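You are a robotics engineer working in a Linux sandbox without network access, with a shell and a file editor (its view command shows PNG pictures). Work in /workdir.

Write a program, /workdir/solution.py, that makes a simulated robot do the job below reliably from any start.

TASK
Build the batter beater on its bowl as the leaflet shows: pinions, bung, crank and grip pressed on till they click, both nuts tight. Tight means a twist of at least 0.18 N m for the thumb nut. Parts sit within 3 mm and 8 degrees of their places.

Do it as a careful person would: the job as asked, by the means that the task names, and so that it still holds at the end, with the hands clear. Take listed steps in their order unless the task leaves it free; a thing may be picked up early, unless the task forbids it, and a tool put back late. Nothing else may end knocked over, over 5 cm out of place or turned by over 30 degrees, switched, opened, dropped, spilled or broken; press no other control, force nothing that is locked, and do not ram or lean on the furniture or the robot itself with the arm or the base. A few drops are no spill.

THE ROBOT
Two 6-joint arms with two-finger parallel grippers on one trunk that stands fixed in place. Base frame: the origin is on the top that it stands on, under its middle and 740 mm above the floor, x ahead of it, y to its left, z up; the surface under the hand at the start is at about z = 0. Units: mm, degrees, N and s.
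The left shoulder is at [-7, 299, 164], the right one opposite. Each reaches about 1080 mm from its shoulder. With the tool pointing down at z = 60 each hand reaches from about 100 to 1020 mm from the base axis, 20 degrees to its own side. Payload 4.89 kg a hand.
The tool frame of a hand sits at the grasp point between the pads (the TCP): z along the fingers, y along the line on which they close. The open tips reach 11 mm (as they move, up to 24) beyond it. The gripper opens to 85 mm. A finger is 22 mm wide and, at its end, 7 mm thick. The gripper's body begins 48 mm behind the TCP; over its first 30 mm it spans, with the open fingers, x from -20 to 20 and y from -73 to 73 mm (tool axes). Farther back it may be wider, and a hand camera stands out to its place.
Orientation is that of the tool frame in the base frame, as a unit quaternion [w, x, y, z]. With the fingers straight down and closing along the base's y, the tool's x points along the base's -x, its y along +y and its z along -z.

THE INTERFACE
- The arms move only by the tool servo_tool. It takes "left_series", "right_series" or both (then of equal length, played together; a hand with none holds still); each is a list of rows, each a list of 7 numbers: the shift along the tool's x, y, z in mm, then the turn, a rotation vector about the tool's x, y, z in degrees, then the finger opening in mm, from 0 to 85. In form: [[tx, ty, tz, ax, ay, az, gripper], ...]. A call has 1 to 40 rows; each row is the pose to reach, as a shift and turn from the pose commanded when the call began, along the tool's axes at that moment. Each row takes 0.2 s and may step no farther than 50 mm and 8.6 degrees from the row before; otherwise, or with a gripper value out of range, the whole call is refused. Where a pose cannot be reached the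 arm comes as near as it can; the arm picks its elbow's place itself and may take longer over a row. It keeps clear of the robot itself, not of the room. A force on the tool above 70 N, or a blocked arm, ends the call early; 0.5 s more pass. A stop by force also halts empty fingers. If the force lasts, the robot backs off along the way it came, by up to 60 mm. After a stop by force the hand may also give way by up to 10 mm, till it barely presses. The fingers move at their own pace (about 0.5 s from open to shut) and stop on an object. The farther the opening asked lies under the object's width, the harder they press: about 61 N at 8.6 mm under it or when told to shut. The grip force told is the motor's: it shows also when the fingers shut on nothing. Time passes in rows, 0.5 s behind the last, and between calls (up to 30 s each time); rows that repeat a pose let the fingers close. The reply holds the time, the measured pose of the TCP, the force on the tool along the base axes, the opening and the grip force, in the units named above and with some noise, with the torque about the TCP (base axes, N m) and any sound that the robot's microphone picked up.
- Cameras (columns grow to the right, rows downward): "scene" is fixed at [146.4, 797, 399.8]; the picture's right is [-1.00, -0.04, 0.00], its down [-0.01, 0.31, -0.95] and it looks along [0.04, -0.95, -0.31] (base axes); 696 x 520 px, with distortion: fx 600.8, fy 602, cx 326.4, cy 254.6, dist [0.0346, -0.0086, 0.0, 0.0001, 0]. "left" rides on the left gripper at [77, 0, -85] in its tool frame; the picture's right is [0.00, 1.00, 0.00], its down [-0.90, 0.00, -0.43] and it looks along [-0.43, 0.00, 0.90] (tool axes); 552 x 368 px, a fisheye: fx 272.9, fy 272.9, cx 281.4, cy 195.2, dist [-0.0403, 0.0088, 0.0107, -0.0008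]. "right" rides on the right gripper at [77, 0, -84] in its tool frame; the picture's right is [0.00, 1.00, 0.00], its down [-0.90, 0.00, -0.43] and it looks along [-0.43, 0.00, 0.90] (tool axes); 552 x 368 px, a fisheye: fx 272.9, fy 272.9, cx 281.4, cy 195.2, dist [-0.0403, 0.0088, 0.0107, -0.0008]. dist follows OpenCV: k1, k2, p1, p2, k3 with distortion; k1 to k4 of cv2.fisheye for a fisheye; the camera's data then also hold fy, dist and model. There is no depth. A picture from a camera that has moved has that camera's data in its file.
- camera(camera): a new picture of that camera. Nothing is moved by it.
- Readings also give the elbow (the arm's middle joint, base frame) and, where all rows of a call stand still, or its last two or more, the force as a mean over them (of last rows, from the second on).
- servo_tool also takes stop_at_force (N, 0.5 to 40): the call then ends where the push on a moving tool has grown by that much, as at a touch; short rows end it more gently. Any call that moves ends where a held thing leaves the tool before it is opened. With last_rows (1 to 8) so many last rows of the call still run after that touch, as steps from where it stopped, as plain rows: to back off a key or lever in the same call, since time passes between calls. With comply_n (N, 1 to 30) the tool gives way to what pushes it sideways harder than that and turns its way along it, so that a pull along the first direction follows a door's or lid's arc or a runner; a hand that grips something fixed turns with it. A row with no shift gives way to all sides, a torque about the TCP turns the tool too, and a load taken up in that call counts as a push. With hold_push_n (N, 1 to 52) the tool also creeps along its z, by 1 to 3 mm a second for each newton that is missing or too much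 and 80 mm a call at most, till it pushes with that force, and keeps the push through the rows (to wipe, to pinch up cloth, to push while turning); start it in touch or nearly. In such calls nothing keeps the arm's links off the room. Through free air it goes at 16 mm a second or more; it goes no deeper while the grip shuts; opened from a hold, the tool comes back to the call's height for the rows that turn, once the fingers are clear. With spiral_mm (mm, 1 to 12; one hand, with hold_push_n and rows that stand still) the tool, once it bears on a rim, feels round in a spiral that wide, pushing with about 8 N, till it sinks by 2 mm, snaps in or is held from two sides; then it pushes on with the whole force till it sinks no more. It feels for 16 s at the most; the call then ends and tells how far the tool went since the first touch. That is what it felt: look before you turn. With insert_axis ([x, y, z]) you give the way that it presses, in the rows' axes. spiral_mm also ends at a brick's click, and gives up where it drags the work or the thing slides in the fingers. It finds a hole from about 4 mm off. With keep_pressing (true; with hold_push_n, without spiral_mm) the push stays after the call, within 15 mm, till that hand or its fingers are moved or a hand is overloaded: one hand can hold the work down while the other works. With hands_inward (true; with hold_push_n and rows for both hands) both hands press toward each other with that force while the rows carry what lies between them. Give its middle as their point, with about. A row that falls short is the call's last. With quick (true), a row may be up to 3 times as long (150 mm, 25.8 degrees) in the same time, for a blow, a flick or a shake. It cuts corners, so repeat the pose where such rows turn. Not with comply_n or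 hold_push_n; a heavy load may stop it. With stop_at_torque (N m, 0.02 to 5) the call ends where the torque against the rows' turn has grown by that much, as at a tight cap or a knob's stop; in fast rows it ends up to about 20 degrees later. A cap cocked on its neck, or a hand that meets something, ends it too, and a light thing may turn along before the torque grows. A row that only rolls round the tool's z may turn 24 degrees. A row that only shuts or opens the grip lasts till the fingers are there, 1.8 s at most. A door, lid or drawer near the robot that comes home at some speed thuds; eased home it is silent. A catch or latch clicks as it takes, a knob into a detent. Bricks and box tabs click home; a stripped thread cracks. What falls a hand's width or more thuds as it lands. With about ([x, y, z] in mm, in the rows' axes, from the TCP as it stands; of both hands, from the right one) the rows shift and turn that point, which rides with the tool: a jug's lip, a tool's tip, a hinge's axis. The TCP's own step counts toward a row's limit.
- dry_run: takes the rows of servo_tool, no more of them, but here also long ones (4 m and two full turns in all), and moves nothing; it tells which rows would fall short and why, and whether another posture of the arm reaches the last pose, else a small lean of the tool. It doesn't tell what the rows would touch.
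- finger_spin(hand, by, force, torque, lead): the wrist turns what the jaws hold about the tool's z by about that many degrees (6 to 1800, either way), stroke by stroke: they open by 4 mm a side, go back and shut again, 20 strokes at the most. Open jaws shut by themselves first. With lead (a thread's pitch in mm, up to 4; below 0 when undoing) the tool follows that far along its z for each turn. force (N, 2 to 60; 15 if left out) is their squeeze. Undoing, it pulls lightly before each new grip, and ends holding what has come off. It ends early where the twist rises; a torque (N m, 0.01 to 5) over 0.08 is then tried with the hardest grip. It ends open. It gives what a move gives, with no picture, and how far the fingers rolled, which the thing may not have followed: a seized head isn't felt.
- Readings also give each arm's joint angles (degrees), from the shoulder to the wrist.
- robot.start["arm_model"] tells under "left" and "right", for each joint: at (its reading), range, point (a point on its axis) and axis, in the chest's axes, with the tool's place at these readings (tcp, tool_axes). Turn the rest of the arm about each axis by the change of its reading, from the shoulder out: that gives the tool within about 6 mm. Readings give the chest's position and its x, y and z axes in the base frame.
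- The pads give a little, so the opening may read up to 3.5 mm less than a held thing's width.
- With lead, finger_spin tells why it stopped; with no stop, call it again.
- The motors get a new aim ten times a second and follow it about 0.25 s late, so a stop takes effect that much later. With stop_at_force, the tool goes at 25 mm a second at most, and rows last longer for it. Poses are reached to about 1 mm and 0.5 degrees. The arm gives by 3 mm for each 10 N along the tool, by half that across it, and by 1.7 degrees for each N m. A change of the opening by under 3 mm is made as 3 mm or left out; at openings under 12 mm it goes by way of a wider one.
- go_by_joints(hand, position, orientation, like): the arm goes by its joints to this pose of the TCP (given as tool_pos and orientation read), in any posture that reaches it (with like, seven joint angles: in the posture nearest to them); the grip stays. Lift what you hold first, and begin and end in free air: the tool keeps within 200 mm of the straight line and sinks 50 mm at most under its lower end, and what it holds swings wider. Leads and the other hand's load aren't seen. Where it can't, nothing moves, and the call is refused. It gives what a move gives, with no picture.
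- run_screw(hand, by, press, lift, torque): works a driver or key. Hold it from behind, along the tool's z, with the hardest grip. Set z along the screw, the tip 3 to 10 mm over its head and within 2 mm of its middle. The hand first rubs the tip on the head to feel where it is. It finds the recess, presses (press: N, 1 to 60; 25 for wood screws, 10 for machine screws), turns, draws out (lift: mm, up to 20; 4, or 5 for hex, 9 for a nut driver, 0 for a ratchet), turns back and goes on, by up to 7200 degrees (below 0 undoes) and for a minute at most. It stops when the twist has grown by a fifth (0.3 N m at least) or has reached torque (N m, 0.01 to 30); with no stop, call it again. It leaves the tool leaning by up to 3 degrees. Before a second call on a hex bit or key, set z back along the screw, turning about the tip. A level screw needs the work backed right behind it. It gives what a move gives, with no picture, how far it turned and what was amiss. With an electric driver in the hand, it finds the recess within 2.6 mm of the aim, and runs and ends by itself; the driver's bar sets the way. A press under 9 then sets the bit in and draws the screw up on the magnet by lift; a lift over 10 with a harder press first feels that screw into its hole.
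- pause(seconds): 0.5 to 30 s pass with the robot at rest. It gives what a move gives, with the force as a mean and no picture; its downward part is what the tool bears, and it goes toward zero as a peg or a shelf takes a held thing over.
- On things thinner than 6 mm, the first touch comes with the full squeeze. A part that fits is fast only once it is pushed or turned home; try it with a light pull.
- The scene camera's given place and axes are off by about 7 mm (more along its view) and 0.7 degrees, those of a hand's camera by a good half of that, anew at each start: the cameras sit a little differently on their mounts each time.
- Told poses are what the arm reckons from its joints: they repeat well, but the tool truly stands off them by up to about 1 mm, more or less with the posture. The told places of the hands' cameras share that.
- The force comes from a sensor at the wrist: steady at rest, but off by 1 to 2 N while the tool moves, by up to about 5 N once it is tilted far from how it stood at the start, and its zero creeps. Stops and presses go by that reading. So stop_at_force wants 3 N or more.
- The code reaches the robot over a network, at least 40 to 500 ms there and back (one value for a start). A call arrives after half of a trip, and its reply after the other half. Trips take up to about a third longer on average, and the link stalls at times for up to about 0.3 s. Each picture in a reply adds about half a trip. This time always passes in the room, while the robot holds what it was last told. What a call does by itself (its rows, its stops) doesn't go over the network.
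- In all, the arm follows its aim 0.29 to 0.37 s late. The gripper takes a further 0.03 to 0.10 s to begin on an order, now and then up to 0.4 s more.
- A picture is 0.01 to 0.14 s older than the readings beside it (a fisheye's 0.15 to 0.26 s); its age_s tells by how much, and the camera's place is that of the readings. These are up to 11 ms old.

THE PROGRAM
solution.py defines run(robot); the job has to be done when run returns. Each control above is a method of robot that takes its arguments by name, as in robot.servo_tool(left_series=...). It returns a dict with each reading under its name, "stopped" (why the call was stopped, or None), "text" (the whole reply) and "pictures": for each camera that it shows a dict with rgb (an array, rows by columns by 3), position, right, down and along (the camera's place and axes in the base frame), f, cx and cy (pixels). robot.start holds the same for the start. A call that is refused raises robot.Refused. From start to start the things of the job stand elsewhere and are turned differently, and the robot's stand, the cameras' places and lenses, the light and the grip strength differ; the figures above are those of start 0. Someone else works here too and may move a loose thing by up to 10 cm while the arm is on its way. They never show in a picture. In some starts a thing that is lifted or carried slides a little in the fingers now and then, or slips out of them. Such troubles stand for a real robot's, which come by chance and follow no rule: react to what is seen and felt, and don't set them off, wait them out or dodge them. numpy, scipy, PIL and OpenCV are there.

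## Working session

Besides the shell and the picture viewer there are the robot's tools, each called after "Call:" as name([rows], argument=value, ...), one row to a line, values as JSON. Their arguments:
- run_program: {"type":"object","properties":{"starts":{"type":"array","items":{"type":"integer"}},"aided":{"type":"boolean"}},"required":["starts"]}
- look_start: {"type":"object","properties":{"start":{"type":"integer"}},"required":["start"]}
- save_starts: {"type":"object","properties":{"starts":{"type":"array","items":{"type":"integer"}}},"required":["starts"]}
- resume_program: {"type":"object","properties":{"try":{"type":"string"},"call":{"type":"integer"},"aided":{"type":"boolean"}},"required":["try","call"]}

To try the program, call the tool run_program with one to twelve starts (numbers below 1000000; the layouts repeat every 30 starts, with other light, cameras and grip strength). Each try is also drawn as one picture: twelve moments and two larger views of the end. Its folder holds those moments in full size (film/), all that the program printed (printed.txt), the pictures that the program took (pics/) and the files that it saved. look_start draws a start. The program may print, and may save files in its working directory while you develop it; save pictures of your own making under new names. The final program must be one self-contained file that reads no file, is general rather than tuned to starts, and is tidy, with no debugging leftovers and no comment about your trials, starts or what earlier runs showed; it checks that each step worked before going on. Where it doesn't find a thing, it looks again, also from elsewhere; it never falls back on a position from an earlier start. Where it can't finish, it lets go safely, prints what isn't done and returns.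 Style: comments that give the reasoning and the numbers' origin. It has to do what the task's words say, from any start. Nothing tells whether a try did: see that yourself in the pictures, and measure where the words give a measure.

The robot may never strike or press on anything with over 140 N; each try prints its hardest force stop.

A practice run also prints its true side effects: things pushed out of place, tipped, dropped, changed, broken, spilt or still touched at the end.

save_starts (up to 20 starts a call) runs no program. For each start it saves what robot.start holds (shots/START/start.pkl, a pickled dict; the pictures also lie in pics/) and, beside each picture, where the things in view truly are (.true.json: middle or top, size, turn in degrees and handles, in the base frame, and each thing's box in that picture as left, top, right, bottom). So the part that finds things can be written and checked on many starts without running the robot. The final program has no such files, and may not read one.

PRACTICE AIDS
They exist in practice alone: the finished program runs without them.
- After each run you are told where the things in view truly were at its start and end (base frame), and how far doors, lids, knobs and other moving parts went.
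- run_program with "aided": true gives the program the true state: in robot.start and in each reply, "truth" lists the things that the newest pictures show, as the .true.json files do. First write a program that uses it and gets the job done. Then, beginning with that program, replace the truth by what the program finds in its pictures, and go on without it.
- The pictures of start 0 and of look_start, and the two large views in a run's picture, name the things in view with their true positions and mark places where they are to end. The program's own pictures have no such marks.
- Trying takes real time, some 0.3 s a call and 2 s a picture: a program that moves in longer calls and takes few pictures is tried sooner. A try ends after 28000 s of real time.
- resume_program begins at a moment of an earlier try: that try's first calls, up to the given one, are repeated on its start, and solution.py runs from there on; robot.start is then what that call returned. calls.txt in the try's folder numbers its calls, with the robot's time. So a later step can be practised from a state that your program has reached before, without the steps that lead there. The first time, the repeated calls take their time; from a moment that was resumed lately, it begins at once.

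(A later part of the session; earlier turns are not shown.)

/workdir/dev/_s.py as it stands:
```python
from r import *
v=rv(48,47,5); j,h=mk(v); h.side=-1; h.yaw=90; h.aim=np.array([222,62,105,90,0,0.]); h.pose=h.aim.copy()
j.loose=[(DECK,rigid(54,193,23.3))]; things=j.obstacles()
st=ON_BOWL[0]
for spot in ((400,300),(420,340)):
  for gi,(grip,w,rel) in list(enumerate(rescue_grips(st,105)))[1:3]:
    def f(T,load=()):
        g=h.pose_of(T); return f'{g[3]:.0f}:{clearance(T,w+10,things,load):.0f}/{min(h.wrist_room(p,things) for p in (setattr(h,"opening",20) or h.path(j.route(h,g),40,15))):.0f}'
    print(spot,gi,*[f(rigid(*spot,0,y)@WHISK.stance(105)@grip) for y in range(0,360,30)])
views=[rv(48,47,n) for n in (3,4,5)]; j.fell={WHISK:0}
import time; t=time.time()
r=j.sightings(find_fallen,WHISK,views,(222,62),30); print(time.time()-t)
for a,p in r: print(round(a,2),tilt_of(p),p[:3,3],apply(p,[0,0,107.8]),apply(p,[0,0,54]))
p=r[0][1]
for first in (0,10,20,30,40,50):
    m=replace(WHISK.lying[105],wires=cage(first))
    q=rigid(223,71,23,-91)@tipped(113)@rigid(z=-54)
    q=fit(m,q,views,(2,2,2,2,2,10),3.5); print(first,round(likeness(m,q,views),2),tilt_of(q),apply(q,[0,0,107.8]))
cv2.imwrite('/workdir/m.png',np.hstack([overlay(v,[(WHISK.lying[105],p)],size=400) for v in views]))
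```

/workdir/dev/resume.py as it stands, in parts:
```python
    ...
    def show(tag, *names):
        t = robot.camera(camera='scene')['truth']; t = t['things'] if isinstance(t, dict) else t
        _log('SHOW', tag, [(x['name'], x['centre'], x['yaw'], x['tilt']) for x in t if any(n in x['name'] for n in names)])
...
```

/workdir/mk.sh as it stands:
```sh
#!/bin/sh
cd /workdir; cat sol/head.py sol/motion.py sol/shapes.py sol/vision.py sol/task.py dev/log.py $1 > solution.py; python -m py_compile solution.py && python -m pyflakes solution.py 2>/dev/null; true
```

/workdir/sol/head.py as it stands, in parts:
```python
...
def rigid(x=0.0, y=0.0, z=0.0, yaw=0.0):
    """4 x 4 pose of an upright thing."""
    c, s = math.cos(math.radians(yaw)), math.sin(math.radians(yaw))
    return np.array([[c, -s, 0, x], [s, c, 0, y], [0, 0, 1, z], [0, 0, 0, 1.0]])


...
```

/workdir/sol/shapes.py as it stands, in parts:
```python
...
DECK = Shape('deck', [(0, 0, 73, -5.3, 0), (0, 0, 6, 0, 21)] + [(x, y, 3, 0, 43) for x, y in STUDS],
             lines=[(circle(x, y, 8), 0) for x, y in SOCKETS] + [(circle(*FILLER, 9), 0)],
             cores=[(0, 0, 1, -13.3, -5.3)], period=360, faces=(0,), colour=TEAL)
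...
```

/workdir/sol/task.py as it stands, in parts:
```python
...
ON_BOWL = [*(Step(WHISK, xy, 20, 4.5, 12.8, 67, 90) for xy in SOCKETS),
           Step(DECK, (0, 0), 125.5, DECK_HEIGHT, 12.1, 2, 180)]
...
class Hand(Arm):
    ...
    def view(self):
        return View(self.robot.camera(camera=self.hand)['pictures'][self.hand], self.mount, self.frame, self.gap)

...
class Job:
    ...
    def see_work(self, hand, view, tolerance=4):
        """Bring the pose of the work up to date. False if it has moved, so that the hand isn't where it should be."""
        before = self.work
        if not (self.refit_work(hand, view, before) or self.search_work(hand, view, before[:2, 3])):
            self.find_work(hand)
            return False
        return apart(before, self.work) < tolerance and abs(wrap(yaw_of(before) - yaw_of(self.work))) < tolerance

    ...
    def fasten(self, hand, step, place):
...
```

```bash
cd /workdir && python dev/sum.py 50 && awk '/==== bung/{c++} c==1' runs/050_start64/log.txt | head -30 | cut -c1-220; echo ......; awk '/==== washer/{c++} c==1' runs/050_start64/log.txt | cut -c1-200 | head -70
```

```text
050_start64 grip 56 | whisk:1 | whisk:1 | deck:2 | bush:2 p | bush:2 | bung:0 !the bung was not between the fingers. | bung:3 snap45 | washer:16 !the washer did not go on. | washer:3 | gear:1 | pinion:1 snap35 | pinion:1 snap35 | post:1 | post:7 | bridge:1 | nut:8 13x0.29 | nut:1 13x0.34 | crank:1 snap35 | grip:1 snap20
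050_start65 grip 60 | whisk:1 | whisk:1 | deck:2 | bush:0 !the fingers met something on their way down. | bush:2 | bush:3 p | bung:1 snap35 | washer:2 | gear:1 | pinion:1 snap35 | pinion:1 snap35 | post:1 | post:2 | bridge:1 | nut:1 13x0.3 p | nut:1 13x0.32 p | crank:1 snap35 | grip:1 snap20
==== bung (-40, -33) t=301 #166
-- take
  dry every row is in reach
* grasp [-90.  -0.] at [ 185. -248.   43.]
  l 304s #168 [184.7, -248.0, 113.6, -90.0, -0.0, 0.0] err [-0.3, -0.2, 0.6, 0.0, 0.0, 0.0] F [-0.2, 0.5, 0.8] Mz 0.0 gap 40.1 0.2 {'opening': 39.5}  
  pic p050 #169
  l 309s #170 [185.0, -248.2, 43.5, -90.0, -0.0, 0.0] err [-0.2, 0.2, 0.5, 0.0, 0.0, 0.0] F [0.9, 0.8, 1.0] Mz -0.01 gap 40.1 0.0 {'stop_at_force': 5}  
  pic p051 #171
  l 310s #172 [184.9, -248.4, 88.3, -90.0, -0.0, 0.0] err [-0.3, -0.1, 0.1] F [0.0, 0.5, 0.5] Mz -0.01 gap 40.1 0.0   
PRINT Trying again: the bung was not between the fingers.
......
==== washer (0, 0) t=383 #207
-- take
  dry every row is in reach
* grasp [-90.  -0.] at [ 121. -246.   36.]
  l 386s #209 [121.0, -246.3, 106.4, -90.0, -0.1, -0.1] err [0.0, 0.0, 0.9, -0.0, -0.1, -0.1] F [0.3, 0.3, 0.6] Mz 0.01 gap 36.7 0.0 {'opening': 37}  
  pic p060 #210
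  l 390s #211 [121.2, -246.8, 36.3, -90.0, -0.1, -0.1] err [0.1, -0.2, 0.8, -0.0, -0.1, -0.1] F [-0.4, 0.5, 1.7] Mz 0.0 gap 36.7 0.0 {'stop_at_force': 5}  
  pic p061 #212
  l 392s #213 [121.1, -246.8, 36.3, -90.0, -0.1, -0.1] err [] F [-0.2, 0.6, 1.3] Mz -0.01 gap 20.9 54.3   
  l 393s #214 [121.0, -246.8, 60.7, -90.0, -0.1, -0.1] err [-0.2, -0.2, -0.0] F [0.4, 0.3, -0.1] Mz -0.03 gap 20.9 54.8   
-- approach
  l 397s #215 [167.7, 43.9, 186.5, -129.9, -0.3, -0.4] err [-0.1, -0.5, -0.1, -0.1, -0.1, -0.2] F [0.2, 0.0, 0.5] Mz -0.02 gap 20.9 54.4   
  pic p062 #216
* held [0.55, -0.41, -24.7, -0.13, -0.02, -55.0] like 0.75
* work True [167.99, 44.17, 93.57, -0.0, 0.08, -5.24] like 0.73 [([168.0, 45.0, 109.0], -95.0, 0)]
  l 401s #217 [167.7, 43.9, 144.9, -130.5, 0.1, -0.0] err [0.3, -0.1, 0.6, -0.2, 0.1, 0.1] F [-0.1, 0.3, 0.5] Mz -0.01 gap 20.9 55.0 {'stop_at_force': 5}  
  pic p063 #218
* held [0.55, -0.17, -24.78, -0.13, -0.02, -55.0] like 0.74
* work True [167.92, 44.52, 94.02, 0.06, 0.07, -5.06] like 0.72 [([168.0, 45.0, 109.0], -95.0, 0)]
-- insert
  l 403s #219 [167.6, 44.0, 142.6, -129.9, 0.1, -0.0] err [0.1, -0.1, -0.2, 0.1, 0.2, 0.1] F [0.4, 0.6, 0.6] Mz 0.0 gap 20.9 54.0 {'stop_at_force': 5}  
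  lined [0. 0.] miss [ 0.11 -0.19] z 24.0
  l 404s #220 [167.6, 44.0, 139.4, -129.9, 0.1, -0.0] err [0.1, -0.1, 23.4] F [0.1, 0.9, 0.5] Mz -0.02 gap 20.9 55.0 {'stop_at_force': 4} {'stopped in row 4': 'force'} STOP
  l 405s #221 [167.5, 45.2, 141.5, -129.9, 0.1, -0.0] err [0.3, 0.8, 0.1, 0.1, 0.2, 0.1] F [-0.1, 0.2, 0.6] Mz -0.02 gap 20.9 54.5 {'stop_at_force': 5}  
  l 406s #222 [167.8, 44.4, 141.3, -129.9, 1.2, 0.2] err [0.6, -0.0, -0.1, 0.1, -0.0, 0.1] F [0.0, 0.8, 0.5] Mz -0.02 gap 20.9 54.6   
  lined [-0.31  0.28] miss [ 0.39 -0.52] z 22.6
  l 407s #223 [167.7, 44.4, 139.4, -129.9, 1.2, 0.2] err [0.5, -0.0, 23.5] F [0.0, 0.7, 0.4] Mz -0.01 gap 20.9 54.5 {'stop_at_force': 4} {'stopped in row 3': 'force'} STOP
  l 408s #224 [167.8, 44.1, 141.4, -129.9, 0.1, -0.0] err [0.3, 0.6, 0.0, 0.1, 0.2, 0.1] F [-0.2, 0.8, 0.4] Mz -0.02 gap 20.9 54.8 {'stop_at_force': 5}  
  l 409s #225 [167.8, 44.3, 141.0, -129.9, 1.2, 0.2] err [0.3, 0.8, -0.4, 0.1, 0.0, 0.2] F [-0.4, 0.7, 0.1] Mz -0.01 gap 20.9 54.7   
  lined [ 0.05 -0.59] miss [0.04 0.26] z 22.6
  l 410s #226 [167.7, 43.6, 140.0, -129.9, 1.2, 0.2] err [0.2, 0.1, 23.8] F [0.1, 0.8, 0.8] Mz -0.01 gap 20.9 54.7 {'stop_at_force': 4} {'stopped in row 3': 'force'} STOP
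  l 411s #227 [167.7, 45.1, 141.9, -129.9, -0.3, -0.0] err [-0.3, 0.5, -0.1, 0.1, -0.2, 0.2] F [0.1, 0.3, 0.4] Mz -0.01 gap 20.9 55.1 {'stop_at_force': 5}  
  l 412s #228 [167.7, 45.4, 142.6, -129.9, 0.5, 0.6] err [-0.3, 0.8, 0.6, 0.1, 0.1, -0.2] F [0.3, 0.1, 0.5] Mz -0.02 gap 20.9 54.8   
  lined [0.44 0.58] miss [-0.23  0.31] z 23.2
  l 414s #229 [167.9, 44.7, 139.8, -129.9, 0.4, 0.6] err [-0.1, 0.1, 24.6] F [-0.2, 0.2, 1.0] Mz -0.01 gap 20.9 55.0 {'stop_at_force': 4} {'stopped in row 4': 'force'} STOP
  l 415s #230 [166.7, 44.5, 141.9, -129.9, -0.3, -0.0] err [0.0, 0.5, 0.1, 0.1, -0.2, 0.2] F [0.4, 0.8, 0.6] Mz -0.02 gap 20.9 54.5 {'stop_at_force': 5}  
  l 416s #231 [166.9, 43.7, 142.0, -129.9, 0.7, 0.2] err [0.2, -0.3, 0.2, 0.1, -0.2, -0.1] F [0.0, 1.1, 0.2] Mz -0.02 gap 20.9 54.3   
  lined [-0.83 -0.15] miss [ 0.19 -0.68] z 23.0
  l 417s #232 [167.2, 44.0, 139.8, -129.9, 0.7, 0.2] err [0.5, -0.0, 24.2] F [0.1, 1.1, 1.4] Mz -0.02 gap 20.9 54.8 {'stop_at_force': 4} {'stopped in row 4': 'force'} STOP
  l 418s #233 [168.3, 43.6, 141.8, -129.9, -0.3, -0.0] err [0.1, 0.1, 0.0, 0.1, -0.2, 0.2] F [-0.1, 1.2, 0.8] Mz -0.01 gap 20.9 54.7 {'stop_at_force': 5}  
  lined [ 0.79 -0.5 ] miss [0.15 0.09] z 23.0
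  l 420s #234 [167.9, 43.5, 139.5, -129.9, -0.3, -0.1] err [-0.3, -0.0, 23.7] F [-0.2, 0.9, 1.0] Mz -0.02 gap 20.9 54.9 {'stop_at_force': 4} {'stopped in row 4': 'force'} STOP
  l 420s #235 [167.1, 45.7, 141.4, -129.9, -0.3, -0.0] err [-0.2, 0.6, -0.1, 0.1, -0.2, 0.2] F [-0.1, 0.0, 0.6] Mz 0.0 gap 20.9 54.3 {'stop_at_force': 5}  
  l 422s #236 [168.0, 45.0, 142.0, -129.8, 0.6, 0.7] err [0.7, -0.1, 0.5, 0.2, -0.1, -0.1] F [-0.4, 0.9, 0.6] Mz -0.02 gap 20.9 55.1   
  lined [-0.27  0.99] miss [ 0.84 -0.52] z 22.7
  l 423s #237 [167.6, 44.7, 139.1, -130.0, 0.6, 0.8] err [0.3, -0.4, 23.8] F [0.6, 0.8, 0.8] Mz -0.02 gap 20.9 54.3 {'stop_at_force': 4} {'stopped in row 4': 'force'} STOP
  l 424s #238 [166.6, 43.6, 141.3, -129.9, -0.1, 0.0] err [-0.3, 0.4, 0.2, 0.1, -0.0, 0.2] F [0.6, 0.8, -0.2] Mz -0.02 gap 20.9 54.5 {'stop_at_force': 5}  
  l 425s #239 [166.6, 43.7, 141.1, -129.9, -0.0, 0.8] err [-0.3, 0.5, 0.0, 0.1, -0.3, 0.0] F [0.3, 0.3, 0.0] Mz -0.01 gap 20.9 54.9   
  lined [-0.51 -0.99] miss [-0.03  0.24] z 22.3
  l 426s #240 [166.7, 44.1, 139.8, -129.9, -0.1, 0.8] err [-0.2, 0.9, 24.0] F [0.8, 0.7, 0.4] Mz -0.03 gap 20.9 54.9 {'stop_at_force': 4} {'stopped in row 3': 'force'} STOP
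  l 427s #241 [168.7, 45.1, 141.7, -129.9, -0.1, 0.0] err [0.1, 0.7, -0.1, 0.1, -0.0, 0.2] F [-0.4, 0.0, 0.7] Mz -0.02 gap 20.9 54.7 {'stop_at_force': 5}  
  l 428s #242 [169.0, 44.0, 141.4, -129.9, 0.9, 0.3] err [0.4, -0.4, -0.4, 0.1, -0.1, -0.0] F [-0.5, 0.9, 0.4] Mz -0.01 gap 20.9 54.6   
  lined [1.12 0.41] miss [ 0.32 -0.86] z 23.0
  l 429s #243 [168.9, 44.2, 140.3, -129.9, 1.0, 0.3] err [0.3, -0.2, 24.1] F [-0.3, 0.5, 0.8] Mz 0.0 gap 20.9 54.5 {'stop_at_force': 4} {'stopped in row 3': 'force'} STOP
  l 430s #244 [166.3, 44.8, 143.0, -129.9, -0.3, -0.0] err [-0.1, 0.1, 0.7, 0.1, -0.2, 0.2] F [0.5, 0.7, 1.0] Mz -0.03 gap 20.9 54.8 {'stop_at_force': 5}  
  lined [-1.16  0.48] miss [0.01 0.12] z 23.5
  l 432s #245 [166.9, 44.6, 139.3, -129.9, -0.2, -0.2] err [0.5, -0.1, 24.2] F [0.1, 0.3, 0.8] Mz -0.01 gap 20.9 54.7 {'stop_at_force': 4} {'stopped in row 4': 'force'} STOP
  l 433s #246 [168.0, 43.7, 141.6, -129.9, -0.2, -0.2] err [0.1, 0.8, 0.3, 0.1, -0.1, 0.0] F [0.3, 0.2, 0.1] Mz -0.01 gap 20.9 54.7 {'stop_at_force': 5}  
  l 434s #247 [168.0, 43.3, 141.5, -129.8, 1.0, 0.7] err [0.1, 0.4, 0.2, 0.2, 0.0, 0.3] F [0.5, 0.2, 0.2] Mz -0.02 gap 20.9 54.5   
  lined [ 0.56 -1.2 ] miss [ 0.06 -0.14] z 22.5
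  l 435s #248 [168.0, 43.3, 141.5, -129.8, 1.0, 0.7] err [0.1, 0.4, 25.9] F [0.3, 0.4, 0.7] Mz -0.02 gap 20.9 54.6 {'stop_at_force': 4} {'stopped in row 3': 'force'} STOP
  l 436s #249 [168.0, 45.9, 143.1, -129.9, -0.2, -0.2] err [-0.0, 0.5, -0.4, 0.1, -0.1, 0.0] F [-0.1, 0.4, 0.4] Mz -0.02 gap 20.9 54.6 {'stop_at_force': 5}  
  l 437s #250 [168.0, 46.1, 142.7, -129.9, 0.8, 0.5] err [-0.0, 0.7, -0.8, 0.1, -0.1, -0.1] F [0.3, 1.0, 0.6] Mz -0.02 gap 20.9 54.6   
  lined [0.42 1.33] miss [-0.05  0.23] z 24.7
  l 438s #251 [167.8, 45.5, 139.6, -129.9, 0.8, 0.6] err [-0.2, 0.1, 23.0] F [0.3, 0.5, 0.6] Mz -0.01 gap 20.9 54.5 {'stop_at_force': 4} {'stopped in row 5': 'force'} STOP
  l 439s #252 [166.6, 43.3, 141.6, -129.9, -0.0, -0.1] err [0.4, -0.2, 0.0, 0.1, 0.0, 0.1] F [-0.2, 0.6, 0.3] Mz -0.01 gap 20.9 55.3 {'stop_at_force': 5}  
  l 440s #253 [166.0, 43.4, 141.3, -129.9, 0.3, -1.2] err [-0.2, -0.1, -0.3, 0.1, 0.2, 0.1] F [0.0, 0.5, 0.3] Mz -0.02 gap 20.9 54.7   
  lined [-1.26 -0.73] miss [-0.63 -0.01] z 22.8
  l 442s #254 [166.6, 43.3, 140.5, -129.9, 0.2, -1.1] err [0.4, -0.2, 24.4] F [0.4, 0.4, 0.6] Mz -0.01 gap 20.9 55.0 {'stop_at_force': 4} {'stopped in row 4': 'force'} STOP
  l 443s #255 [169.1, 43.7, 142.6, -129.9, -0.1, 0.0] err [0.2, 0.1, 0.1, 0.1, -0.0, 0.2] F [0.3, 0.0, 0.3] Mz -0.01 gap 20.9 54.8 {'stop_at_force': 5}  
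```

```bash
cd /workdir && grep -n -B14 -A25 "fingers met something" runs/050_start65/log.txt | cut -c1-260
```

```text
156-  l 198s #102 [184.7, -250.4, 215.2, -89.8, -0.0, -0.2] err [-0.3, -0.4, 0.2, 0.2, -0.0, -0.2] F [-0.4, 0.3, 0.0] Mz 0.0 gap 60.5 0.1 {'opening': 60}  
157-  pic p036 #103
158-  l 200s #104 [84.8, -249.5, 215.3, -89.8, 0.1, 0.1] err [-0.2, 0.5, 0.3, 0.2, 0.1, 0.1] F [0.2, -0.1, 0.0] Mz 0.0 gap 60.5 0.1 {'opening': 60}  
159-  pic p037 #105
160-  l 201s #106 [129.9, -305.1, 214.8, -89.8, 0.2, -0.0] err [-0.1, -0.1, -0.2, 0.2, 0.2, -0.0] F [-0.4, 0.7, 0.0] Mz 0.01 gap 60.5 0.0 {'opening': 60}  
161-  pic p038 #107
162-* survey post [120.5, -230.8, 10.0] 0 t0 | post [120.4, -164.6, 10.0] 0 t0 | washer [120.3, -296.7, 10.0] 0 t0 | thumb nut [62.2, -296.7, 10.0] 0 t0 | thumb nut [4.2, -296.7, 10.0] 0 t0 | bush [4.3, -230.6, 10.0] 0 t0 | bush [4.5, -164.7, 10.0] 0 t0 | bung
163--- take
164-  dry every row is in reach
165-* grasp [-90.  -0.] at [   4. -231.   42.]
166-  l 219s #109 [4.1, -229.8, 111.6, -90.4, 0.2, 0.0] err [-0.2, 0.8, 0.1, -0.4, 0.2, 0.0] F [0.1, -0.2, 0.0] Mz 0.03 gap 35.3 0.1 {'opening': 35}  
167-  pic p039 #110
168-  l 223s #111 [4.4, -231.1, 46.9, -89.8, 0.1, 0.1] err [0.1, -0.5, 5.4, 0.2, 0.1, 0.1] F [-0.2, 0.8, 1.3] Mz 0.03 gap 35.3 0.0 {'stop_at_force': 5} {'stopped in row 1': 'force'} STOP
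169-  l 225s #112 [4.5, -230.7, 92.1, -89.8, 0.2, -0.0] err [0.2, 0.0, 0.2] F [-0.2, 0.1, -0.5] Mz -0.01 gap 35.3 0.1   
170:PRINT Trying again: the fingers met something on their way down.
171-==== bush (0, 34) t=225 #112
172-  l 228s #113 [184.7, -249.7, 214.7, -89.8, 0.2, -0.0] err [-0.3, 0.3, -0.3, 0.2, 0.2, -0.0] F [0.0, 0.3, -0.3] Mz 0.0 gap 60.5 0.0 {'opening': 60}  
173-  pic p040 #114
174-  l 229s #115 [84.9, -250.0, 215.2, -89.8, 0.1, 0.1] err [-0.1, 0.0, 0.2, 0.2, 0.1, 0.1] F [0.6, 0.5, 0.0] Mz 0.01 gap 60.5 0.1 {'opening': 60}  
175-  pic p041 #116
176-  l 231s #117 [130.2, -305.1, 215.1, -89.8, 0.2, -0.0] err [0.2, -0.1, 0.1, 0.2, 0.2, -0.0] F [-0.2, 0.4, -0.5] Mz 0.0 gap 60.5 0.0 {'opening': 60}  
177-  pic p042 #118
178-* survey post [120.4, -230.7, 10.0] 0 t0 | post [120.3, -164.6, 10.0] 0 t0 | thumb nut [62.1, -296.8, 10.0] 0 t0 | thumb nut [4.0, -296.8, 10.0] 0 t0 | washer [120.3, -296.7, 10.0] 0 t0 | bush [31.4, -217.6, 10.0] 0 t0 | bung [184.3, -298.5, 10.0] 0 t0 | b
179--- take
180-  dry every row is in reach
181-* grasp [-180.   -0.] at [  31. -218.   42.]
182-  l 252s #120 [31.5, -216.8, 111.8, -180.1, 0.0, -0.3] err [0.1, 0.8, 0.3, -0.1, 0.0, -0.3] F [0.2, 0.0, -0.4] Mz 0.03 gap 35.3 0.1 {'opening': 35}  
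183-  pic p043 #121
184-  l 256s #122 [31.8, -217.4, 41.9, -180.1, -0.1, 0.1] err [0.5, 0.1, 0.4, -0.1, -0.1, 0.1] F [-0.2, 0.0, 0.4] Mz 0.01 gap 35.3 0.1 {'stop_at_force': 5}  
185-  pic p044 #123
186-  l 258s #124 [31.8, -217.4, 42.0, -180.1, -0.1, 0.1] err [] F [0.1, 0.4, 0.5] Mz 0.01 gap 19.9 59.6   
187-  l 259s #125 [31.8, -217.2, 66.3, -180.1, -0.1, 0.1] err [0.3, 0.3, -0.3] F [-0.1, 0.3, -1.0] Mz -0.01 gap 19.9 59.9   
188--- approach
189-  l 263s #126 [185.5, 33.9, 192.3, -98.4, -0.1, 0.4] err [-0.0, 0.0, -0.1, -0.2, 0.0, 0.3] F [-0.2, -0.2, -1.0] Mz 0.0 gap 19.9 59.0   
190-  pic p045 #127
191-* held [-0.12, -0.16, -30.84, -0.14, 0.13, -89.89] like 0.77
192-* work True [180.99, 0.04, 93.48, 0.01, 0.0, -8.32] like 0.73 [([181.0, 1.0, 109.0], -98.0, 0)]
193-* peg [0.14 0.79] [0.7]
194-  l 267s #128 [186.0, 34.8, 148.2, -98.4, -0.1, 0.4] err [0.1, 0.3, -0.1, -0.0, 0.0, 0.3] F [-0.1, 0.3, -0.3] Mz 0.02 gap 19.9 59.8 {'stop_at_force': 5}  
195-  pic p046 #129
```

```bash
cd /workdir && cat p.sh && cat dev/h*.py 2>/dev/null | head -80; ls dev; cat dev/tr.py; python dev/tr.py 50 65 38 44 bush
```

```text
#!/bin/bash
# run a python snippet from stdin with the dev helpers loaded
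cd /workdir/dev && (echo "from r import *"; cat) > /workdir/dev/_s.py && python _s.py
_s.py
a1.py
a2.py
a3.py
aid.py
base.py
base2.py
cal0r.pkl
cal20l.pkl
cal20r.pkl
cal_005r.json
cal_006_start11.json
cal_007_start14.json
dd.py
dg.sh
drop.py
dw.py
e1.py
e2.py
e3.py
e4.py
ed.py
g1.py
g2.py
g3.py
geo.py
knock.txt
lg.sh
log.py
m.py
meas.py
r.py
resume.py
s1.py
show.py
sum.py
t.py
t1.py
t2.py
t3.py
t4.py
t5.py
t6.py
t7.py
t8.py
t9.py
tips.py
tr.py
v1.py
vis.py
x.py
x1.py
x2.py
x3.py
yaws.py
import sys,glob,pickle
run,s,a,b=map(int,sys.argv[1:5]); names=sys.argv[5:]
for n in range(a,b+1):
    p=pickle.load(open(f'/workdir/runs/{run:03d}_start{s}/p{n:03d}.pkl','rb'))
    print(n,p['call'],p['hand'][0],[(x['name'].split()[-1],[round(c) for c in x['centre']],round(x['yaw']),x['tilt']) for x in p['truth'] if any(k in x['name'] for k in names)])
38 107 l [('bush', [5, -164, 17], -90, 0), ('bush', [5, -230, 17], -90, 0)]
39 110 l [('bush', [5, -164, 17], -90, 0), ('bush', [5, -230, 17], -90, 0)]
40 114 l [('bush', [5, -164, 17], -90, 0), ('bush', [32, -217, 17], -90, 0)]
41 116 l [('bush', [5, -164, 17], -90, 0), ('bush', [32, -217, 17], -90, 0)]
42 118 l [('bush', [5, -164, 17], -90, 0), ('bush', [32, -217, 17], -90, 0)]
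43 121 l [('bush', [5, -164, 17], -90, 0), ('bush', [32, -217, 17], -90, 0)]
44 123 l [('bush', [5, -164, 17], -90, 0), ('bush', [32, -217, 17], -90, 0)]
```

```bash
cd /workdir && awk '/==== washer/{c++} c==2' runs/050_start64/log.txt | cut -c1-200 | head -44; awk '/==== bung/{c++} c==2' runs/050_start64/log.txt | head -50 | cut -c1-220
```

```text
==== washer (0, 0) t=451 #262
-- set_down
  l 454s #263 [121.6, -246.1, 60.7, -90.0, -0.1, 0.2] err [0.4, 0.7, -0.3, 0.0, 0.0, 0.3] F [0.4, 0.3, 1.0] Mz 0.0 gap 20.9 54.8   
  l 455s #264 [121.5, -246.8, 57.8, -90.0, -0.2, -0.3] err [0.3, 0.0, -0.2, -0.0, -0.1, -0.2] F [0.3, 0.0, 1.1] Mz 0.0 gap 20.9 54.3 {'stop_at_force': 5}  
  lined [ -20.65 -293.8 ] miss [0.17 0.07] z -60.6
  l 459s #265 [121.6, -246.7, 36.2, -90.0, -0.2, -0.3] err [0.4, 0.1, 3.1] F [0.0, 0.5, 2.1] Mz 0.0 gap 20.9 54.5 {'stop_at_force': 4} {'stopped in row 1': 'force'} STOP
  l 460s #266 [121.7, -246.5, 51.4, -90.0, -0.2, -0.3] err [0.5, 0.3, 0.2] F [0.4, 0.8, 0.8] Mz -0.02 gap 28.8 0.1   
  l 462s #267 [121.5, -246.5, 96.3, -90.0, -0.2, -0.3] err [0.3, 0.3, 0.1] F [0.3, 0.7, 0.7] Mz -0.02 gap 28.8 0.1   
  l 464s #268 [185.3, -250.0, 215.0, -90.0, 0.1, -0.1] err [0.3, 0.0, 0.0, 0.0, 0.1, -0.1] F [-0.1, 0.3, 0.6] Mz 0.0 gap 60.0 0.1 {'opening': 60}  
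  pic p064 #269
  l 466s #270 [85.2, -249.8, 215.2, -90.0, 0.1, -0.1] err [0.2, 0.2, 0.2, 0.0, 0.1, -0.1] F [0.6, 1.0, 1.0] Mz 0.0 gap 60.0 0.1 {'opening': 60}  
  pic p065 #271
  l 467s #272 [130.3, -305.2, 215.0, -90.0, 0.1, -0.1] err [0.3, -0.2, 0.0, 0.0, 0.1, -0.1] F [0.1, 0.8, 0.7] Mz -0.02 gap 60.0 0.0 {'opening': 60}  
  pic p066 #273
* survey washer [121.3, -246.4, 10.0] 0 t0 | thumb nut [4.6, -246.8, 10.0] 0 t0 | post [120.6, -114.3, 10.0] 0 t0 | thumb nut [62.7, -246.7, 10.0] 0 t0 | post [120.8, -180.4, 10.0] 0 t0 | crank [258.1
-- take
  dry every row is in reach
* grasp [-90.  -0.] at [ 121. -246.   36.]
  l 488s #275 [121.7, -246.4, 105.3, -90.0, -0.0, 0.3] err [0.4, -0.0, -0.2, 0.0, 0.0, 0.3] F [-0.1, -0.1, 1.9] Mz 0.0 gap 36.7 0.0 {'opening': 37}  
  pic p067 #276
  l 492s #277 [121.6, -246.3, 35.8, -90.0, -0.0, 0.3] err [-0.1, 0.1, 0.3, 0.0, 0.0, 0.3] F [0.3, 0.6, 1.0] Mz -0.01 gap 36.7 0.0 {'stop_at_force': 5}  
  pic p068 #278
  l 494s #279 [121.7, -246.3, 36.7, -90.0, -0.0, -0.2] err [0.1, -0.3, -0.1, 0.0, 0.0, -0.2] F [0.1, 0.4, 1.9] Mz -0.01 gap 20.9 55.1   
  l 495s #280 [121.5, -246.1, 61.9, -90.0, -0.0, -0.2] err [-0.1, -0.1, 0.1] F [0.2, -0.2, 0.2] Mz -0.01 gap 20.9 54.6   
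-- approach
  l 499s #281 [167.5, 43.9, 186.8, -129.9, -0.0, -0.6] err [-0.2, -0.3, -0.1, 0.1, 0.0, -0.4] F [-0.6, 0.1, 1.3] Mz -0.01 gap 20.9 55.0   
  pic p069 #282
* held [0.32, -0.31, -25.18, -0.1, -0.08, -55.0] like 0.72
* work True [167.48, 45.02, 93.43, -0.06, 0.13, -5.22] like 0.70 [([167.0, 46.0, 109.0], -95.0, 0)]
  l 503s #283 [167.5, 44.8, 145.0, -130.2, 0.0, -0.3] err [0.3, -0.2, 0.4, 0.0, -0.1, -0.1] F [0.0, 0.8, 0.9] Mz -0.01 gap 20.9 54.9 {'stop_at_force': 5}  
  pic p070 #284
* held [0.32, -0.16, -25.18, -0.1, -0.08, -55.0] like 0.70
* work True [167.3, 45.14, 93.87, 0.02, 0.08, -4.99] like 0.74 [([167.0, 46.0, 109.0], -95.0, 0)]
-- insert
  l 505s #285 [167.3, 44.9, 143.2, -130.2, 0.0, -0.3] err [0.2, -0.0, 0.2, -0.2, 0.0, -0.1] F [0.0, 1.3, 1.3] Mz 0.01 gap 20.9 54.9 {'stop_at_force': 5}  
  lined [0. 0.] miss [0.21 0.  ] z 24.0
  l 506s #286 [167.2, 45.0, 139.8, -130.2, 0.0, -0.3] err [0.1, 0.1, 23.9] F [0.1, 0.4, 0.7] Mz 0.0 gap 20.9 54.6 {'stop_at_force': 4} {'stopped in row 4': 'force'} STOP
  l 507s #287 [166.1, 45.0, 141.8, -130.2, 0.0, -0.3] err [-0.7, -0.2, -0.0, -0.2, 0.0, -0.1] F [0.2, 0.3, 0.5] Mz -0.01 gap 20.9 54.4 {'stop_at_force': 5}  
  l 508s #288 [166.9, 45.6, 141.7, -129.7, -1.0, 0.3] err [0.1, 0.4, -0.1, 0.3, 0.2, -0.1] F [-0.2, 1.2, 0.5] Mz -0.02 gap 20.9 54.2   
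  lined [-0.31  0.28] miss [0.52 0.59] z 22.8
  l 512s #289 [167.2, 45.3, 120.0, -129.7, -1.0, 0.3] err [0.4, 0.1, 3.9] F [0.2, 0.9, 1.5] Mz -0.01 gap 20.9 54.5 {'stop_at_force': 4} {'stopped in row 1': 'force'} STOP
* inserted washer height 1.0 seat 0
  l 513s #290 [166.4, 45.5, 134.4, -129.7, -1.0, 0.3] err [-0.4, 0.3, -0.6] F [0.0, 1.6, 0.3] Mz -0.02 gap 28.8 0.1   
  l 515s #291 [150.1, 26.4, 195.5, -129.7, 0.2, 0.1] err [-0.6, 0.3, 0.0, 0.3, 0.2, 0.1] F [0.8, 1.0, 0.5] Mz 0.0 gap 28.8 0.1   
==== bung (-40, -33) t=310 #172
  l 312s #173 [184.8, -249.5, 215.1, -90.0, -0.0, 0.0] err [-0.2, 0.5, 0.1, 0.0, -0.0, 0.0] F [0.1, 0.8, -0.3] Mz -0.02 gap 60.0 0.1 {'opening': 60}  
  pic p052 #174
  l 314s #175 [85.2, -249.9, 215.1, -90.0, -0.0, 0.0] err [0.2, 0.1, 0.1, 0.0, -0.0, 0.0] F [0.4, 0.5, 0.0] Mz -0.01 gap 60.0 0.0 {'opening': 60}  
  pic p053 #176
  l 316s #177 [130.2, -304.8, 215.1, -90.0, -0.0, 0.0] err [0.2, 0.2, 0.1, 0.0, -0.0, 0.0] F [-0.4, 0.7, 0.2] Mz -0.01 gap 60.0 0.1 {'opening': 60}  
  pic p054 #178
* survey washer [121.0, -246.3, 10.0] 0 t0 | thumb nut [4.7, -246.7, 10.0] 0 t0 | post [120.8, -114.1, 10.0] 0 t0 | bung [254.2, -248.0, 10.0] 0 t0 | thumb nut [62.8, -246.5, 10.0] 0 t0 | post [120.9, -180.2, 10.0] 0 t0 
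-- take
  dry every row is in reach
* grasp [-90.  -0.] at [ 254. -248.   43.]
  l 342s #180 [254.2, -248.3, 113.2, -90.0, -0.0, 0.0] err [-0.0, -0.3, 0.2, 0.0, 0.0, 0.0] F [0.2, 0.8, 1.1] Mz -0.01 gap 40.1 0.1 {'opening': 39.5}  
  pic p055 #181
  l 346s #182 [254.4, -249.2, 42.5, -90.0, -0.0, 0.0] err [0.1, -0.5, -0.5, 0.0, 0.0, 0.0] F [0.7, -0.2, 0.8] Mz -0.01 gap 40.1 0.0 {'stop_at_force': 5}  
  pic p056 #183
  l 348s #184 [254.5, -249.3, 42.7, -90.0, -0.0, 0.0] err [] F [1.2, 0.3, 1.0] Mz 0.0 gap 22.3 55.1   
  l 349s #185 [254.1, -249.1, 68.1, -90.0, -0.0, 0.0] err [-0.2, -0.2, 0.2] F [0.3, 0.7, 0.0] Mz -0.02 gap 22.3 54.3   
-- approach
  l 353s #186 [125.4, 15.9, 193.8, -95.3, 0.2, -0.2] err [0.3, 0.3, -0.6, 0.1, 0.1, -0.0] F [0.4, 0.2, 1.1] Mz 0.0 gap 22.3 54.5   
  pic p057 #187
* held [0.54, 0.09, -32.21, 0.01, 0.02, -90.0] like 0.55
* work True [167.7, 44.84, 93.92, 0.02, -0.0, -5.02] like 0.73 [([168.0, 46.0, 109.0], -95.0, 0)]
  l 357s #188 [125.5, 14.5, 131.0, -95.3, 0.2, -0.2] err [0.5, -0.4, -0.1, -0.2, 0.2, -0.2] F [0.6, 0.5, 0.9] Mz -0.01 gap 23.5 54.4 {'stop_at_force': 5}  
  pic p058 #189
* held [0.54, 0.08, -32.57, 0.01, 0.02, -90.0] like 0.65
* work True [167.85, 45.0, 93.98, 0.06, 0.03, -4.95] like 0.70 [([168.0, 46.0, 109.0], -95.0, 0)]
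-- insert
  l 359s #190 [125.3, 15.4, 129.9, -94.9, -0.2, -0.1] err [0.1, 0.4, 0.4, 0.0, -0.2, -0.1] F [0.9, 0.7, 0.7] Mz 0.01 gap 23.5 54.5 {'stop_at_force': 5}  
  l 360s #191 [125.3, 15.6, 129.6, -94.9, 0.9, -0.0] err [0.1, 0.6, 0.1, 0.0, 0.0, 0.0] F [0.6, 0.1, 0.4] Mz 0.0 gap 23.5 54.8   
  lined [-40. -33.] miss [0.03 0.08] z 3.0
  l 362s #192 [125.5, 15.3, 124.7, -94.9, 0.9, -0.0] err [0.3, 0.3, 9.4] F [0.6, 0.4, 1.2] Mz -0.01 gap 23.5 54.8 {'stop_at_force': 4} {'stopped in row 6': 'force'} STOP
  l 362s #193 [124.5, 15.1, 126.7, -94.9, -0.1, -0.1] err [-0.4, -0.2, 0.0, 0.0, -0.0, -0.1] F [0.4, 0.4, 0.5] Mz -0.02 gap 23.5 54.8 {'stop_at_force': 5}  
  l 364s #194 [125.3, 15.4, 126.6, -94.9, -0.2, 1.0] err [0.4, 0.1, -0.1, 0.0, 0.2, 0.2] F [0.6, 0.0, 0.4] Mz -0.03 gap 23.5 54.8   
  lined [-40.31 -32.72] miss [0.93 0.22] z 0.2
  l 365s #195 [125.1, 15.0, 124.6, -94.9, -0.2, 0.8] err [0.2, -0.3, 9.2] F [-0.2, -0.3, 1.6] Mz -0.02 gap 23.5 54.6 {'stop_at_force': 4} {'stopped in row 3': 'force'} STOP
  l 366s #196 [124.9, 14.0, 127.0, -94.9, -0.2, -0.0] err [-0.3, -0.4, 0.4, 0.0, -0.1, 0.0] F [0.0, 0.8, -0.1] Mz -0.02 gap 23.5 54.6 {'stop_at_force': 5}  
  l 367s #197 [125.0, 13.9, 127.1, -94.9, -0.6, 0.5] err [-0.2, -0.5, 0.5, 0.0, 0.1, 0.1] F [0.0, 0.6, 0.5] Mz -0.03 gap 23.5 54.3   
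  lined [-39.95 -33.59] miss [ 0.16 -0.21] z 0.1
  l 368s #198 [125.0, 14.4, 121.0, -94.9, -0.6, 0.5] err [-0.2, -0.0, 6.2] F [0.6, 0.6, 1.0] Mz 0.0 gap 23.5 54.5 {'stop_at_force': 4} {'stopped in row 5': 'force'} STOP
* inserted bung height -5.5 seat -7
  l 370s #199 [124.9, 14.7, 135.7, -94.9, -0.6, 0.5] err [-0.3, 0.3, -0.3] F [0.8, 1.4, 0.5] Mz 0.0 gap 32.4 0.0   
  l 372s #200 [122.9, -10.7, 195.1, -94.9, 0.1, 0.1] err [-0.1, -0.2, -0.4, 0.0, 0.1, 0.1] F [0.4, 1.2, -0.2] Mz -0.04 gap 32.4 0.0   
  pic p059 #201
* work True [168.07, 45.07, 93.73, 0.1, 0.04, -4.87] like 0.73 [([168.0, 46.0, 109.0], -95.0, 0)]
* seat bung [-39.99, -32.95, -6.06, -0.0, 0.0, 0.0] like 0.83 []
-- press
  l 374s #202 [125.5, 15.5, 141.5, -94.9, -0.0, 0.0] err [0.1, -0.0, 0.5, -0.1, -0.0, 0.0] F [0.6, 0.1, 1.0] Mz -0.01 gap 0.0 40.9 {'opening': 0}  
  l 376s #203 [125.4, 15.4, 129.1, -94.9, -0.0, 0.0] err [-0.0, -0.1, 3.1] F [0.6, 1.0, 1.7] Mz -0.02 gap 0.0 44.9 {'stop_at_force': 4} {'stopped in row 8': 'force'} STOP
  l 378s #204 [125.5, 15.2, 128.9, -94.9, -0.2, -0.0] err [] F [-1.3, 5.1, 19.6] Mz -0.02 gap 0.0 45.1 {'hold_push_n': 20}  
  l 380s #205 [125.6, 15.0, 128.7, -94.9, 0.1, -0.1] err [] F [-3.4, 6.2, 35.6] Mz -0.02 gap 0.0 44.7 {'hold_push_n': 35}  
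```

```bash
cd /workdir && grep -n "====\|PRINT\|seat deck\|pic p02[4-9]" runs/041_start48/log.txt | head -20; python dev/tr.py 41 48 24 30 bowl deck; python dev/resume.py 41 48 27 <<'E'
job.base, job.built = DECK, []
job.see_work(right, right.view())
show('before', 'bowl', 'deck')
job.fasten(right, ON_BOWL[2], rigid())
show('after', 'bowl', 'deck', 'whisk')
E
```

```text
29:==== whisk (0, 34) t=46 #22
66:==== whisk (0, -34) t=101 #45
96:==== deck (0, 0) t=133 #62
108:  pic p024 #69
112:  pic p025 #73
116:  pic p026 #75
129:  pic p027 #83
131:* seat deck [0.0, 0.0, 0.0, 0.0, 0.0, 0.0] like 0.74 [([182.0, -10.0, 109.0], -90.0, 0)]
135:  pic p028 #87
137:  pic p029 #89
149:==== bush (0, 34) t=210 #99
197:==== bush (0, -34) t=270 #131
235:==== bung (-40, -33) t=310 #153
271:==== washer (0, 0) t=352 #175
300:==== drive gear (0, 0) t=384 #191
330:==== pinion (0, 34) t=414 #208
367:==== pinion (0, -34) t=455 #229
405:==== post (46, 0) t=498 #251
435:==== post (-46, 0) t=533 #268
465:==== bridge (0, 0) t=569 #285
24 69 r [('bowl', [181, -10, 44], -90, 0), ('deck', [52, 200, 39], -90, 0)]
25 73 r [('bowl', [181, -10, 44], -90, 0), ('deck', [180, 161, 173], -90, 0)]
26 75 r [('bowl', [181, -10, 44], -90, 0), ('deck', [181, -11, 156], -90, 0)]
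27 83 r [('bowl', [181, -10, 44], -96, 0), ('deck', [182, -10, 109], -90, 0)]
28 87 l [('bowl', [181, -10, 44], -96, 0), ('deck', [182, -10, 109], -90, 0)]
29 89 l [('bowl', [181, -10, 44], -96, 0), ('deck', [182, -10, 109], -90, 0)]
30 91 l [('bowl', [181, -10, 44], -96, 0), ('deck', [182, -10, 109], -90, 0)]
picture was call 83
```

Call:
resume_program(try="041_start48", call=83, aided=true)

```text
start 48: the program ran to its end; ended at 178 s after 4 calls; force stops 0; side effects: none; picture: runs/051_start48/film.png
truly, at the start (base frame, mm): whisking bowl middle [181.0, -10.0, 44.0], turned -90.0 degrees; wire whisk head middle [192.0, 245.0, 64.0], turned -90.0 degrees; wire whisk head middle [192.0, 155.0, 64.0], turned -90.0 degrees; gear deck middle [52.0, 200.0, 39.0], turned -90.0 degrees; beater bush middle [5.0, -164.0, 17.0], turned -90.0 degrees; bridge post middle [121.0, -164.0, 24.0], turned -90.0 degrees; beater bush middle [5.0, -230.0, 17.0], turned -90.0 degrees; bridge post middle [121.0, -230.0, 24.0], turned -90.0 degrees; gear washer middle [121.0, -296.0, 15.0], turned -90.0 degrees; drive gear middle [188.0, -168.0, 38.0], turned -90.0 degrees; gear bridge middle [262.0, 200.0, 15.0], turned 0.0 degrees; small pinion middle [63.0, -164.0, 15.0], turned -90.0 degrees; thumb nut middle [5.0, -296.0, 17.0], turned -90.0 degrees; small pinion middle [63.0, -230.0, 15.0], turned -90.0 degrees; thumb nut middle [63.0, -296.0, 17.0], turned -90.0 degrees; beater crank middle [258.0, -204.0, 22.0], turned -90.0 degrees
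truly, at the end (base frame, mm): whisking bowl middle [181.0, -10.0, 44.0], turned -96.0 degrees; wire whisk head middle [185.0, 24.0, 59.0], turned -94.0 degrees; wire whisk head middle [178.0, -44.0, 59.0], turned -93.0 degrees; gear deck middle [182.0, -10.0, 109.0], turned -90.0 degrees; beater bush middle [5.0, -164.0, 17.0], turned -90.0 degrees; bridge post middle [121.0, -164.0, 24.0], turned -90.0 degrees; beater bush middle [5.0, -230.0, 17.0], turned -90.0 degrees; bridge post middle [121.0, -230.0, 24.0], turned -90.0 degrees; gear washer middle [121.0, -296.0, 15.0], turned -90.0 degrees; drive gear middle [188.0, -168.0, 38.0], turned -90.0 degrees; gear bridge middle [262.0, 200.0, 15.0], turned 0.0 degrees; small pinion middle [63.0, -164.0, 15.0], turned -90.0 degrees; thumb nut middle [5.0, -296.0, 17.0], turned -90.0 degrees; small pinion middle [63.0, -230.0, 15.0], turned -90.0 degrees; thumb nut middle [63.0, -296.0, 17.0], turned -90.0 degrees; beater crank middle [258.0, -204.0, 22.0], turned -90.0 degrees
"solution.py", line 1318, in square_deck
    turn = np.median([0] + [math.degrees(-self.whisk_lean(hand, view, xy)[0] / xy[1]) for xy in SOCKETS])
                                          ~~~~~~~~~~~~~~~^^^^^^^^^^^^^^^^
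  File "solution.py", line 1529, in g
    if after: _log(after(self, r, *a, **k))
                   ~~~~~^^^^^^^^^^^^^^^^^^
  File "solution.py", line 1550, in <lambda>
    _wrap(Job, 'whisk_lean', None, lambda s, r, *a: f'* peg {np.round(r, 2)} {_STATE["found"]}')
                                                                              ~~~~~~^^^^^^^^^
KeyError: 'found'
```

```bash
cd /workdir && sed -i 's/ {_STATE\["found"\]}//' dev/log.py && ./mk.sh dev/x.py
```

```text
(no output)
```

Call:
resume_program(try="041_start48", call=83, aided=true)

```text
start 48: the program ran to its end; ended at 196 s after 12 calls; force stops 0; side effects: none; picture: runs/052_start48/film.png
truly, at the start (base frame, mm): whisking bowl middle [181.0, -10.0, 44.0], turned -90.0 degrees; wire whisk head middle [192.0, 245.0, 64.0], turned -90.0 degrees; wire whisk head middle [192.0, 155.0, 64.0], turned -90.0 degrees; gear deck middle [52.0, 200.0, 39.0], turned -90.0 degrees; beater bush middle [5.0, -164.0, 17.0], turned -90.0 degrees; bridge post middle [121.0, -164.0, 24.0], turned -90.0 degrees; beater bush middle [5.0, -230.0, 17.0], turned -90.0 degrees; bridge post middle [121.0, -230.0, 24.0], turned -90.0 degrees; gear washer middle [121.0, -296.0, 15.0], turned -90.0 degrees; drive gear middle [188.0, -168.0, 38.0], turned -90.0 degrees; gear bridge middle [262.0, 200.0, 15.0], turned 0.0 degrees; small pinion middle [63.0, -164.0, 15.0], turned -90.0 degrees; thumb nut middle [5.0, -296.0, 17.0], turned -90.0 degrees; small pinion middle [63.0, -230.0, 15.0], turned -90.0 degrees; thumb nut middle [63.0, -296.0, 17.0], turned -90.0 degrees; beater crank middle [258.0, -204.0, 22.0], turned -90.0 degrees
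truly, at the end (base frame, mm): whisking bowl middle [181.0, -10.0, 44.0], turned -96.0 degrees; wire whisk head middle [184.0, 24.0, 59.0], turned -95.0 degrees; wire whisk head middle [178.0, -43.0, 59.0], turned -94.0 degrees; gear deck middle [182.0, -10.0, 109.0], turned -96.0 degrees; beater bush middle [5.0, -164.0, 17.0], turned -90.0 degrees; bridge post middle [121.0, -164.0, 24.0], turned -90.0 degrees; beater bush middle [5.0, -230.0, 17.0], turned -90.0 degrees; bridge post middle [121.0, -230.0, 24.0], turned -90.0 degrees; gear washer middle [121.0, -296.0, 15.0], turned -90.0 degrees; drive gear middle [188.0, -168.0, 38.0], turned -90.0 degrees; gear bridge middle [262.0, 200.0, 15.0], turned 0.0 degrees; small pinion middle [63.0, -164.0, 15.0], turned -90.0 degrees; thumb nut middle [5.0, -296.0, 17.0], turned -90.0 degrees; small pinion middle [63.0, -230.0, 15.0], turned -90.0 degrees; thumb nut middle [63.0, -296.0, 17.0], turned -90.0 degrees; beater crank middle [258.0, -204.0, 22.0], turned -90.0 degrees
```

```bash
cd /workdir && cut -c1-250 runs/052_start48/log.txt
```

```text
  pic p000 #1
* work True [181.5, -9.97, 93.58, 0.09, -0.03, -0.66] like 0.74 [([182.0, -10.0, 109.0], -90.0, 0)]
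SHOW before [('whisking bowl', [181.0, -10.0, 44.0], -96.0, 0), ('gear deck', [182.0, -10.0, 109.0], -90.0, 0)]
-- square_deck
  r 178s #3 [206.2, -11.1, 195.6, 179.3, -0.2, 0.1] err [-0.3, -0.8, 0.6, -0.0, -0.2, 0.1] F [0.5, -0.3, -1.0] Mz 0.0 gap 27.5 0.0 {'opening': 28.1}  
  pic p001 #4
* work True [181.62, -9.79, 94.15, -0.12, 0.09, -0.1] like 0.72 [([182.0, -10.0, 109.0], -90.0, 0)]
* peg [ 2.96 -0.01]
* peg [-3.4  -0.91]
  r 184s #5 [181.8, -9.6, 120.5, 179.8, -0.0, 0.1] err [0.2, 0.2, 0.4, -0.1, -0.0, 0.1] F [0.6, -0.6, -0.7] Mz 0.01 gap 27.5 0.0 {'stop_at_force': 5}  
  r 186s #6 [181.8, -9.6, 120.6, 179.8, -0.0, 0.1] err [] F [0.1, -0.5, -0.5] Mz 0.02 gap 11.9 54.5   
  r 188s #7 [181.8, -9.5, 122.6, 174.8, -0.0, 0.1] err [0.2, 0.3, -0.5, -0.1, -0.0, 0.1] F [0.5, 0.0, -2.4] Mz 0.0 gap 11.9 54.8   
  r 190s #8 [181.5, -9.6, 120.5, 174.8, -0.0, 0.1] err [-0.1, 0.2, 3.4] F [1.4, -0.1, 0.3] Mz 0.01 gap 11.9 54.8 {'stop_at_force': 4} {'stopped in row 6': 'force'} STOP
  r 192s #9 [181.8, -9.9, 135.5, 174.8, -0.2, -0.0] err [0.2, -0.1, 0.0] F [0.7, -0.5, -1.8] Mz -0.01 gap 19.7 0.1   
  r 194s #10 [206.3, -10.3, 194.8, 179.8, -0.1, 0.2] err [-0.3, -0.5, -0.2, -0.1, -0.1, 0.2] F [-0.4, 0.1, -0.8] Mz 0.0 gap 27.5 0.1 {'opening': 28.1}  
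  pic p002 #11
* work True [182.24, -9.91, 94.1, -0.04, 0.03, -5.8] like 0.73 [([182.0, -10.0, 109.0], -96.0, 0)]
* peg [-1.3  -0.42]
* peg [-5.48  0.97]
SHOW after [('whisking bowl', [181.0, -10.0, 44.0], -96.0, 0), ('wire whisk head', [184.0, 24.0, 59.0], -95.0, 0), ('wire whisk head', [178.0, -43.0, 59.0], -94.0, 0), ('gear deck', [182.0, -10.0, 109.0], -96.0, 0)]
```

```bash
cd /workdir && cat dev/r.py | head -70
```

```text
"""views of a logged run"""
from t import *
import t as _t
exec(open('/workdir/sol/task.py').read(), _t._m.__dict__)
globals().update({k: v for k, v in _t._m.__dict__.items() if not k.startswith('__')})
SH = {s.name: s for s in (BOWL, WHISK, DECK, BUSH, BUNG, WASHER, GEAR, PINION, POST, BRIDGE, NUT, CRANK, GRIP)}
def rv(run, start, n):
    d = pic(run, start, n); v = view(d, d['mount']); v.d = d
    v.load = (SH[d['load']], v.tool @ d['held']) if d['load'] else None
    v.built = [(SH[k], p) for k, p in d['built']]; v.work = d['work']
    v.model = joined(DECK, v.built) if d['base'] == 'deck' else BOWL
    return v
def tip(v, half=45, size=380, items=(), label=None, gamma=0.8, dz=24):
    return overlay(v, list(items), centre=v.project(apply(v.tool, [0, 0, dz])), half=half, size=size, label=label, gamma=gamma)
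def mk(v):
    j=Job.__new__(Job); j.base=DECK if v.d['base']=='deck' else BOWL; j.work=v.work; j.built=v.built
    h=Hand.__new__(Hand); h.frame=v.tool; h.pose=tool_pose(v.tool,-135); h.load=None
    if v.load:
        h.load=next(s for s in ON_BOWL+ON_DECK if s.shape is v.load[0]); h.held=v.d['held']
    return j,h
```

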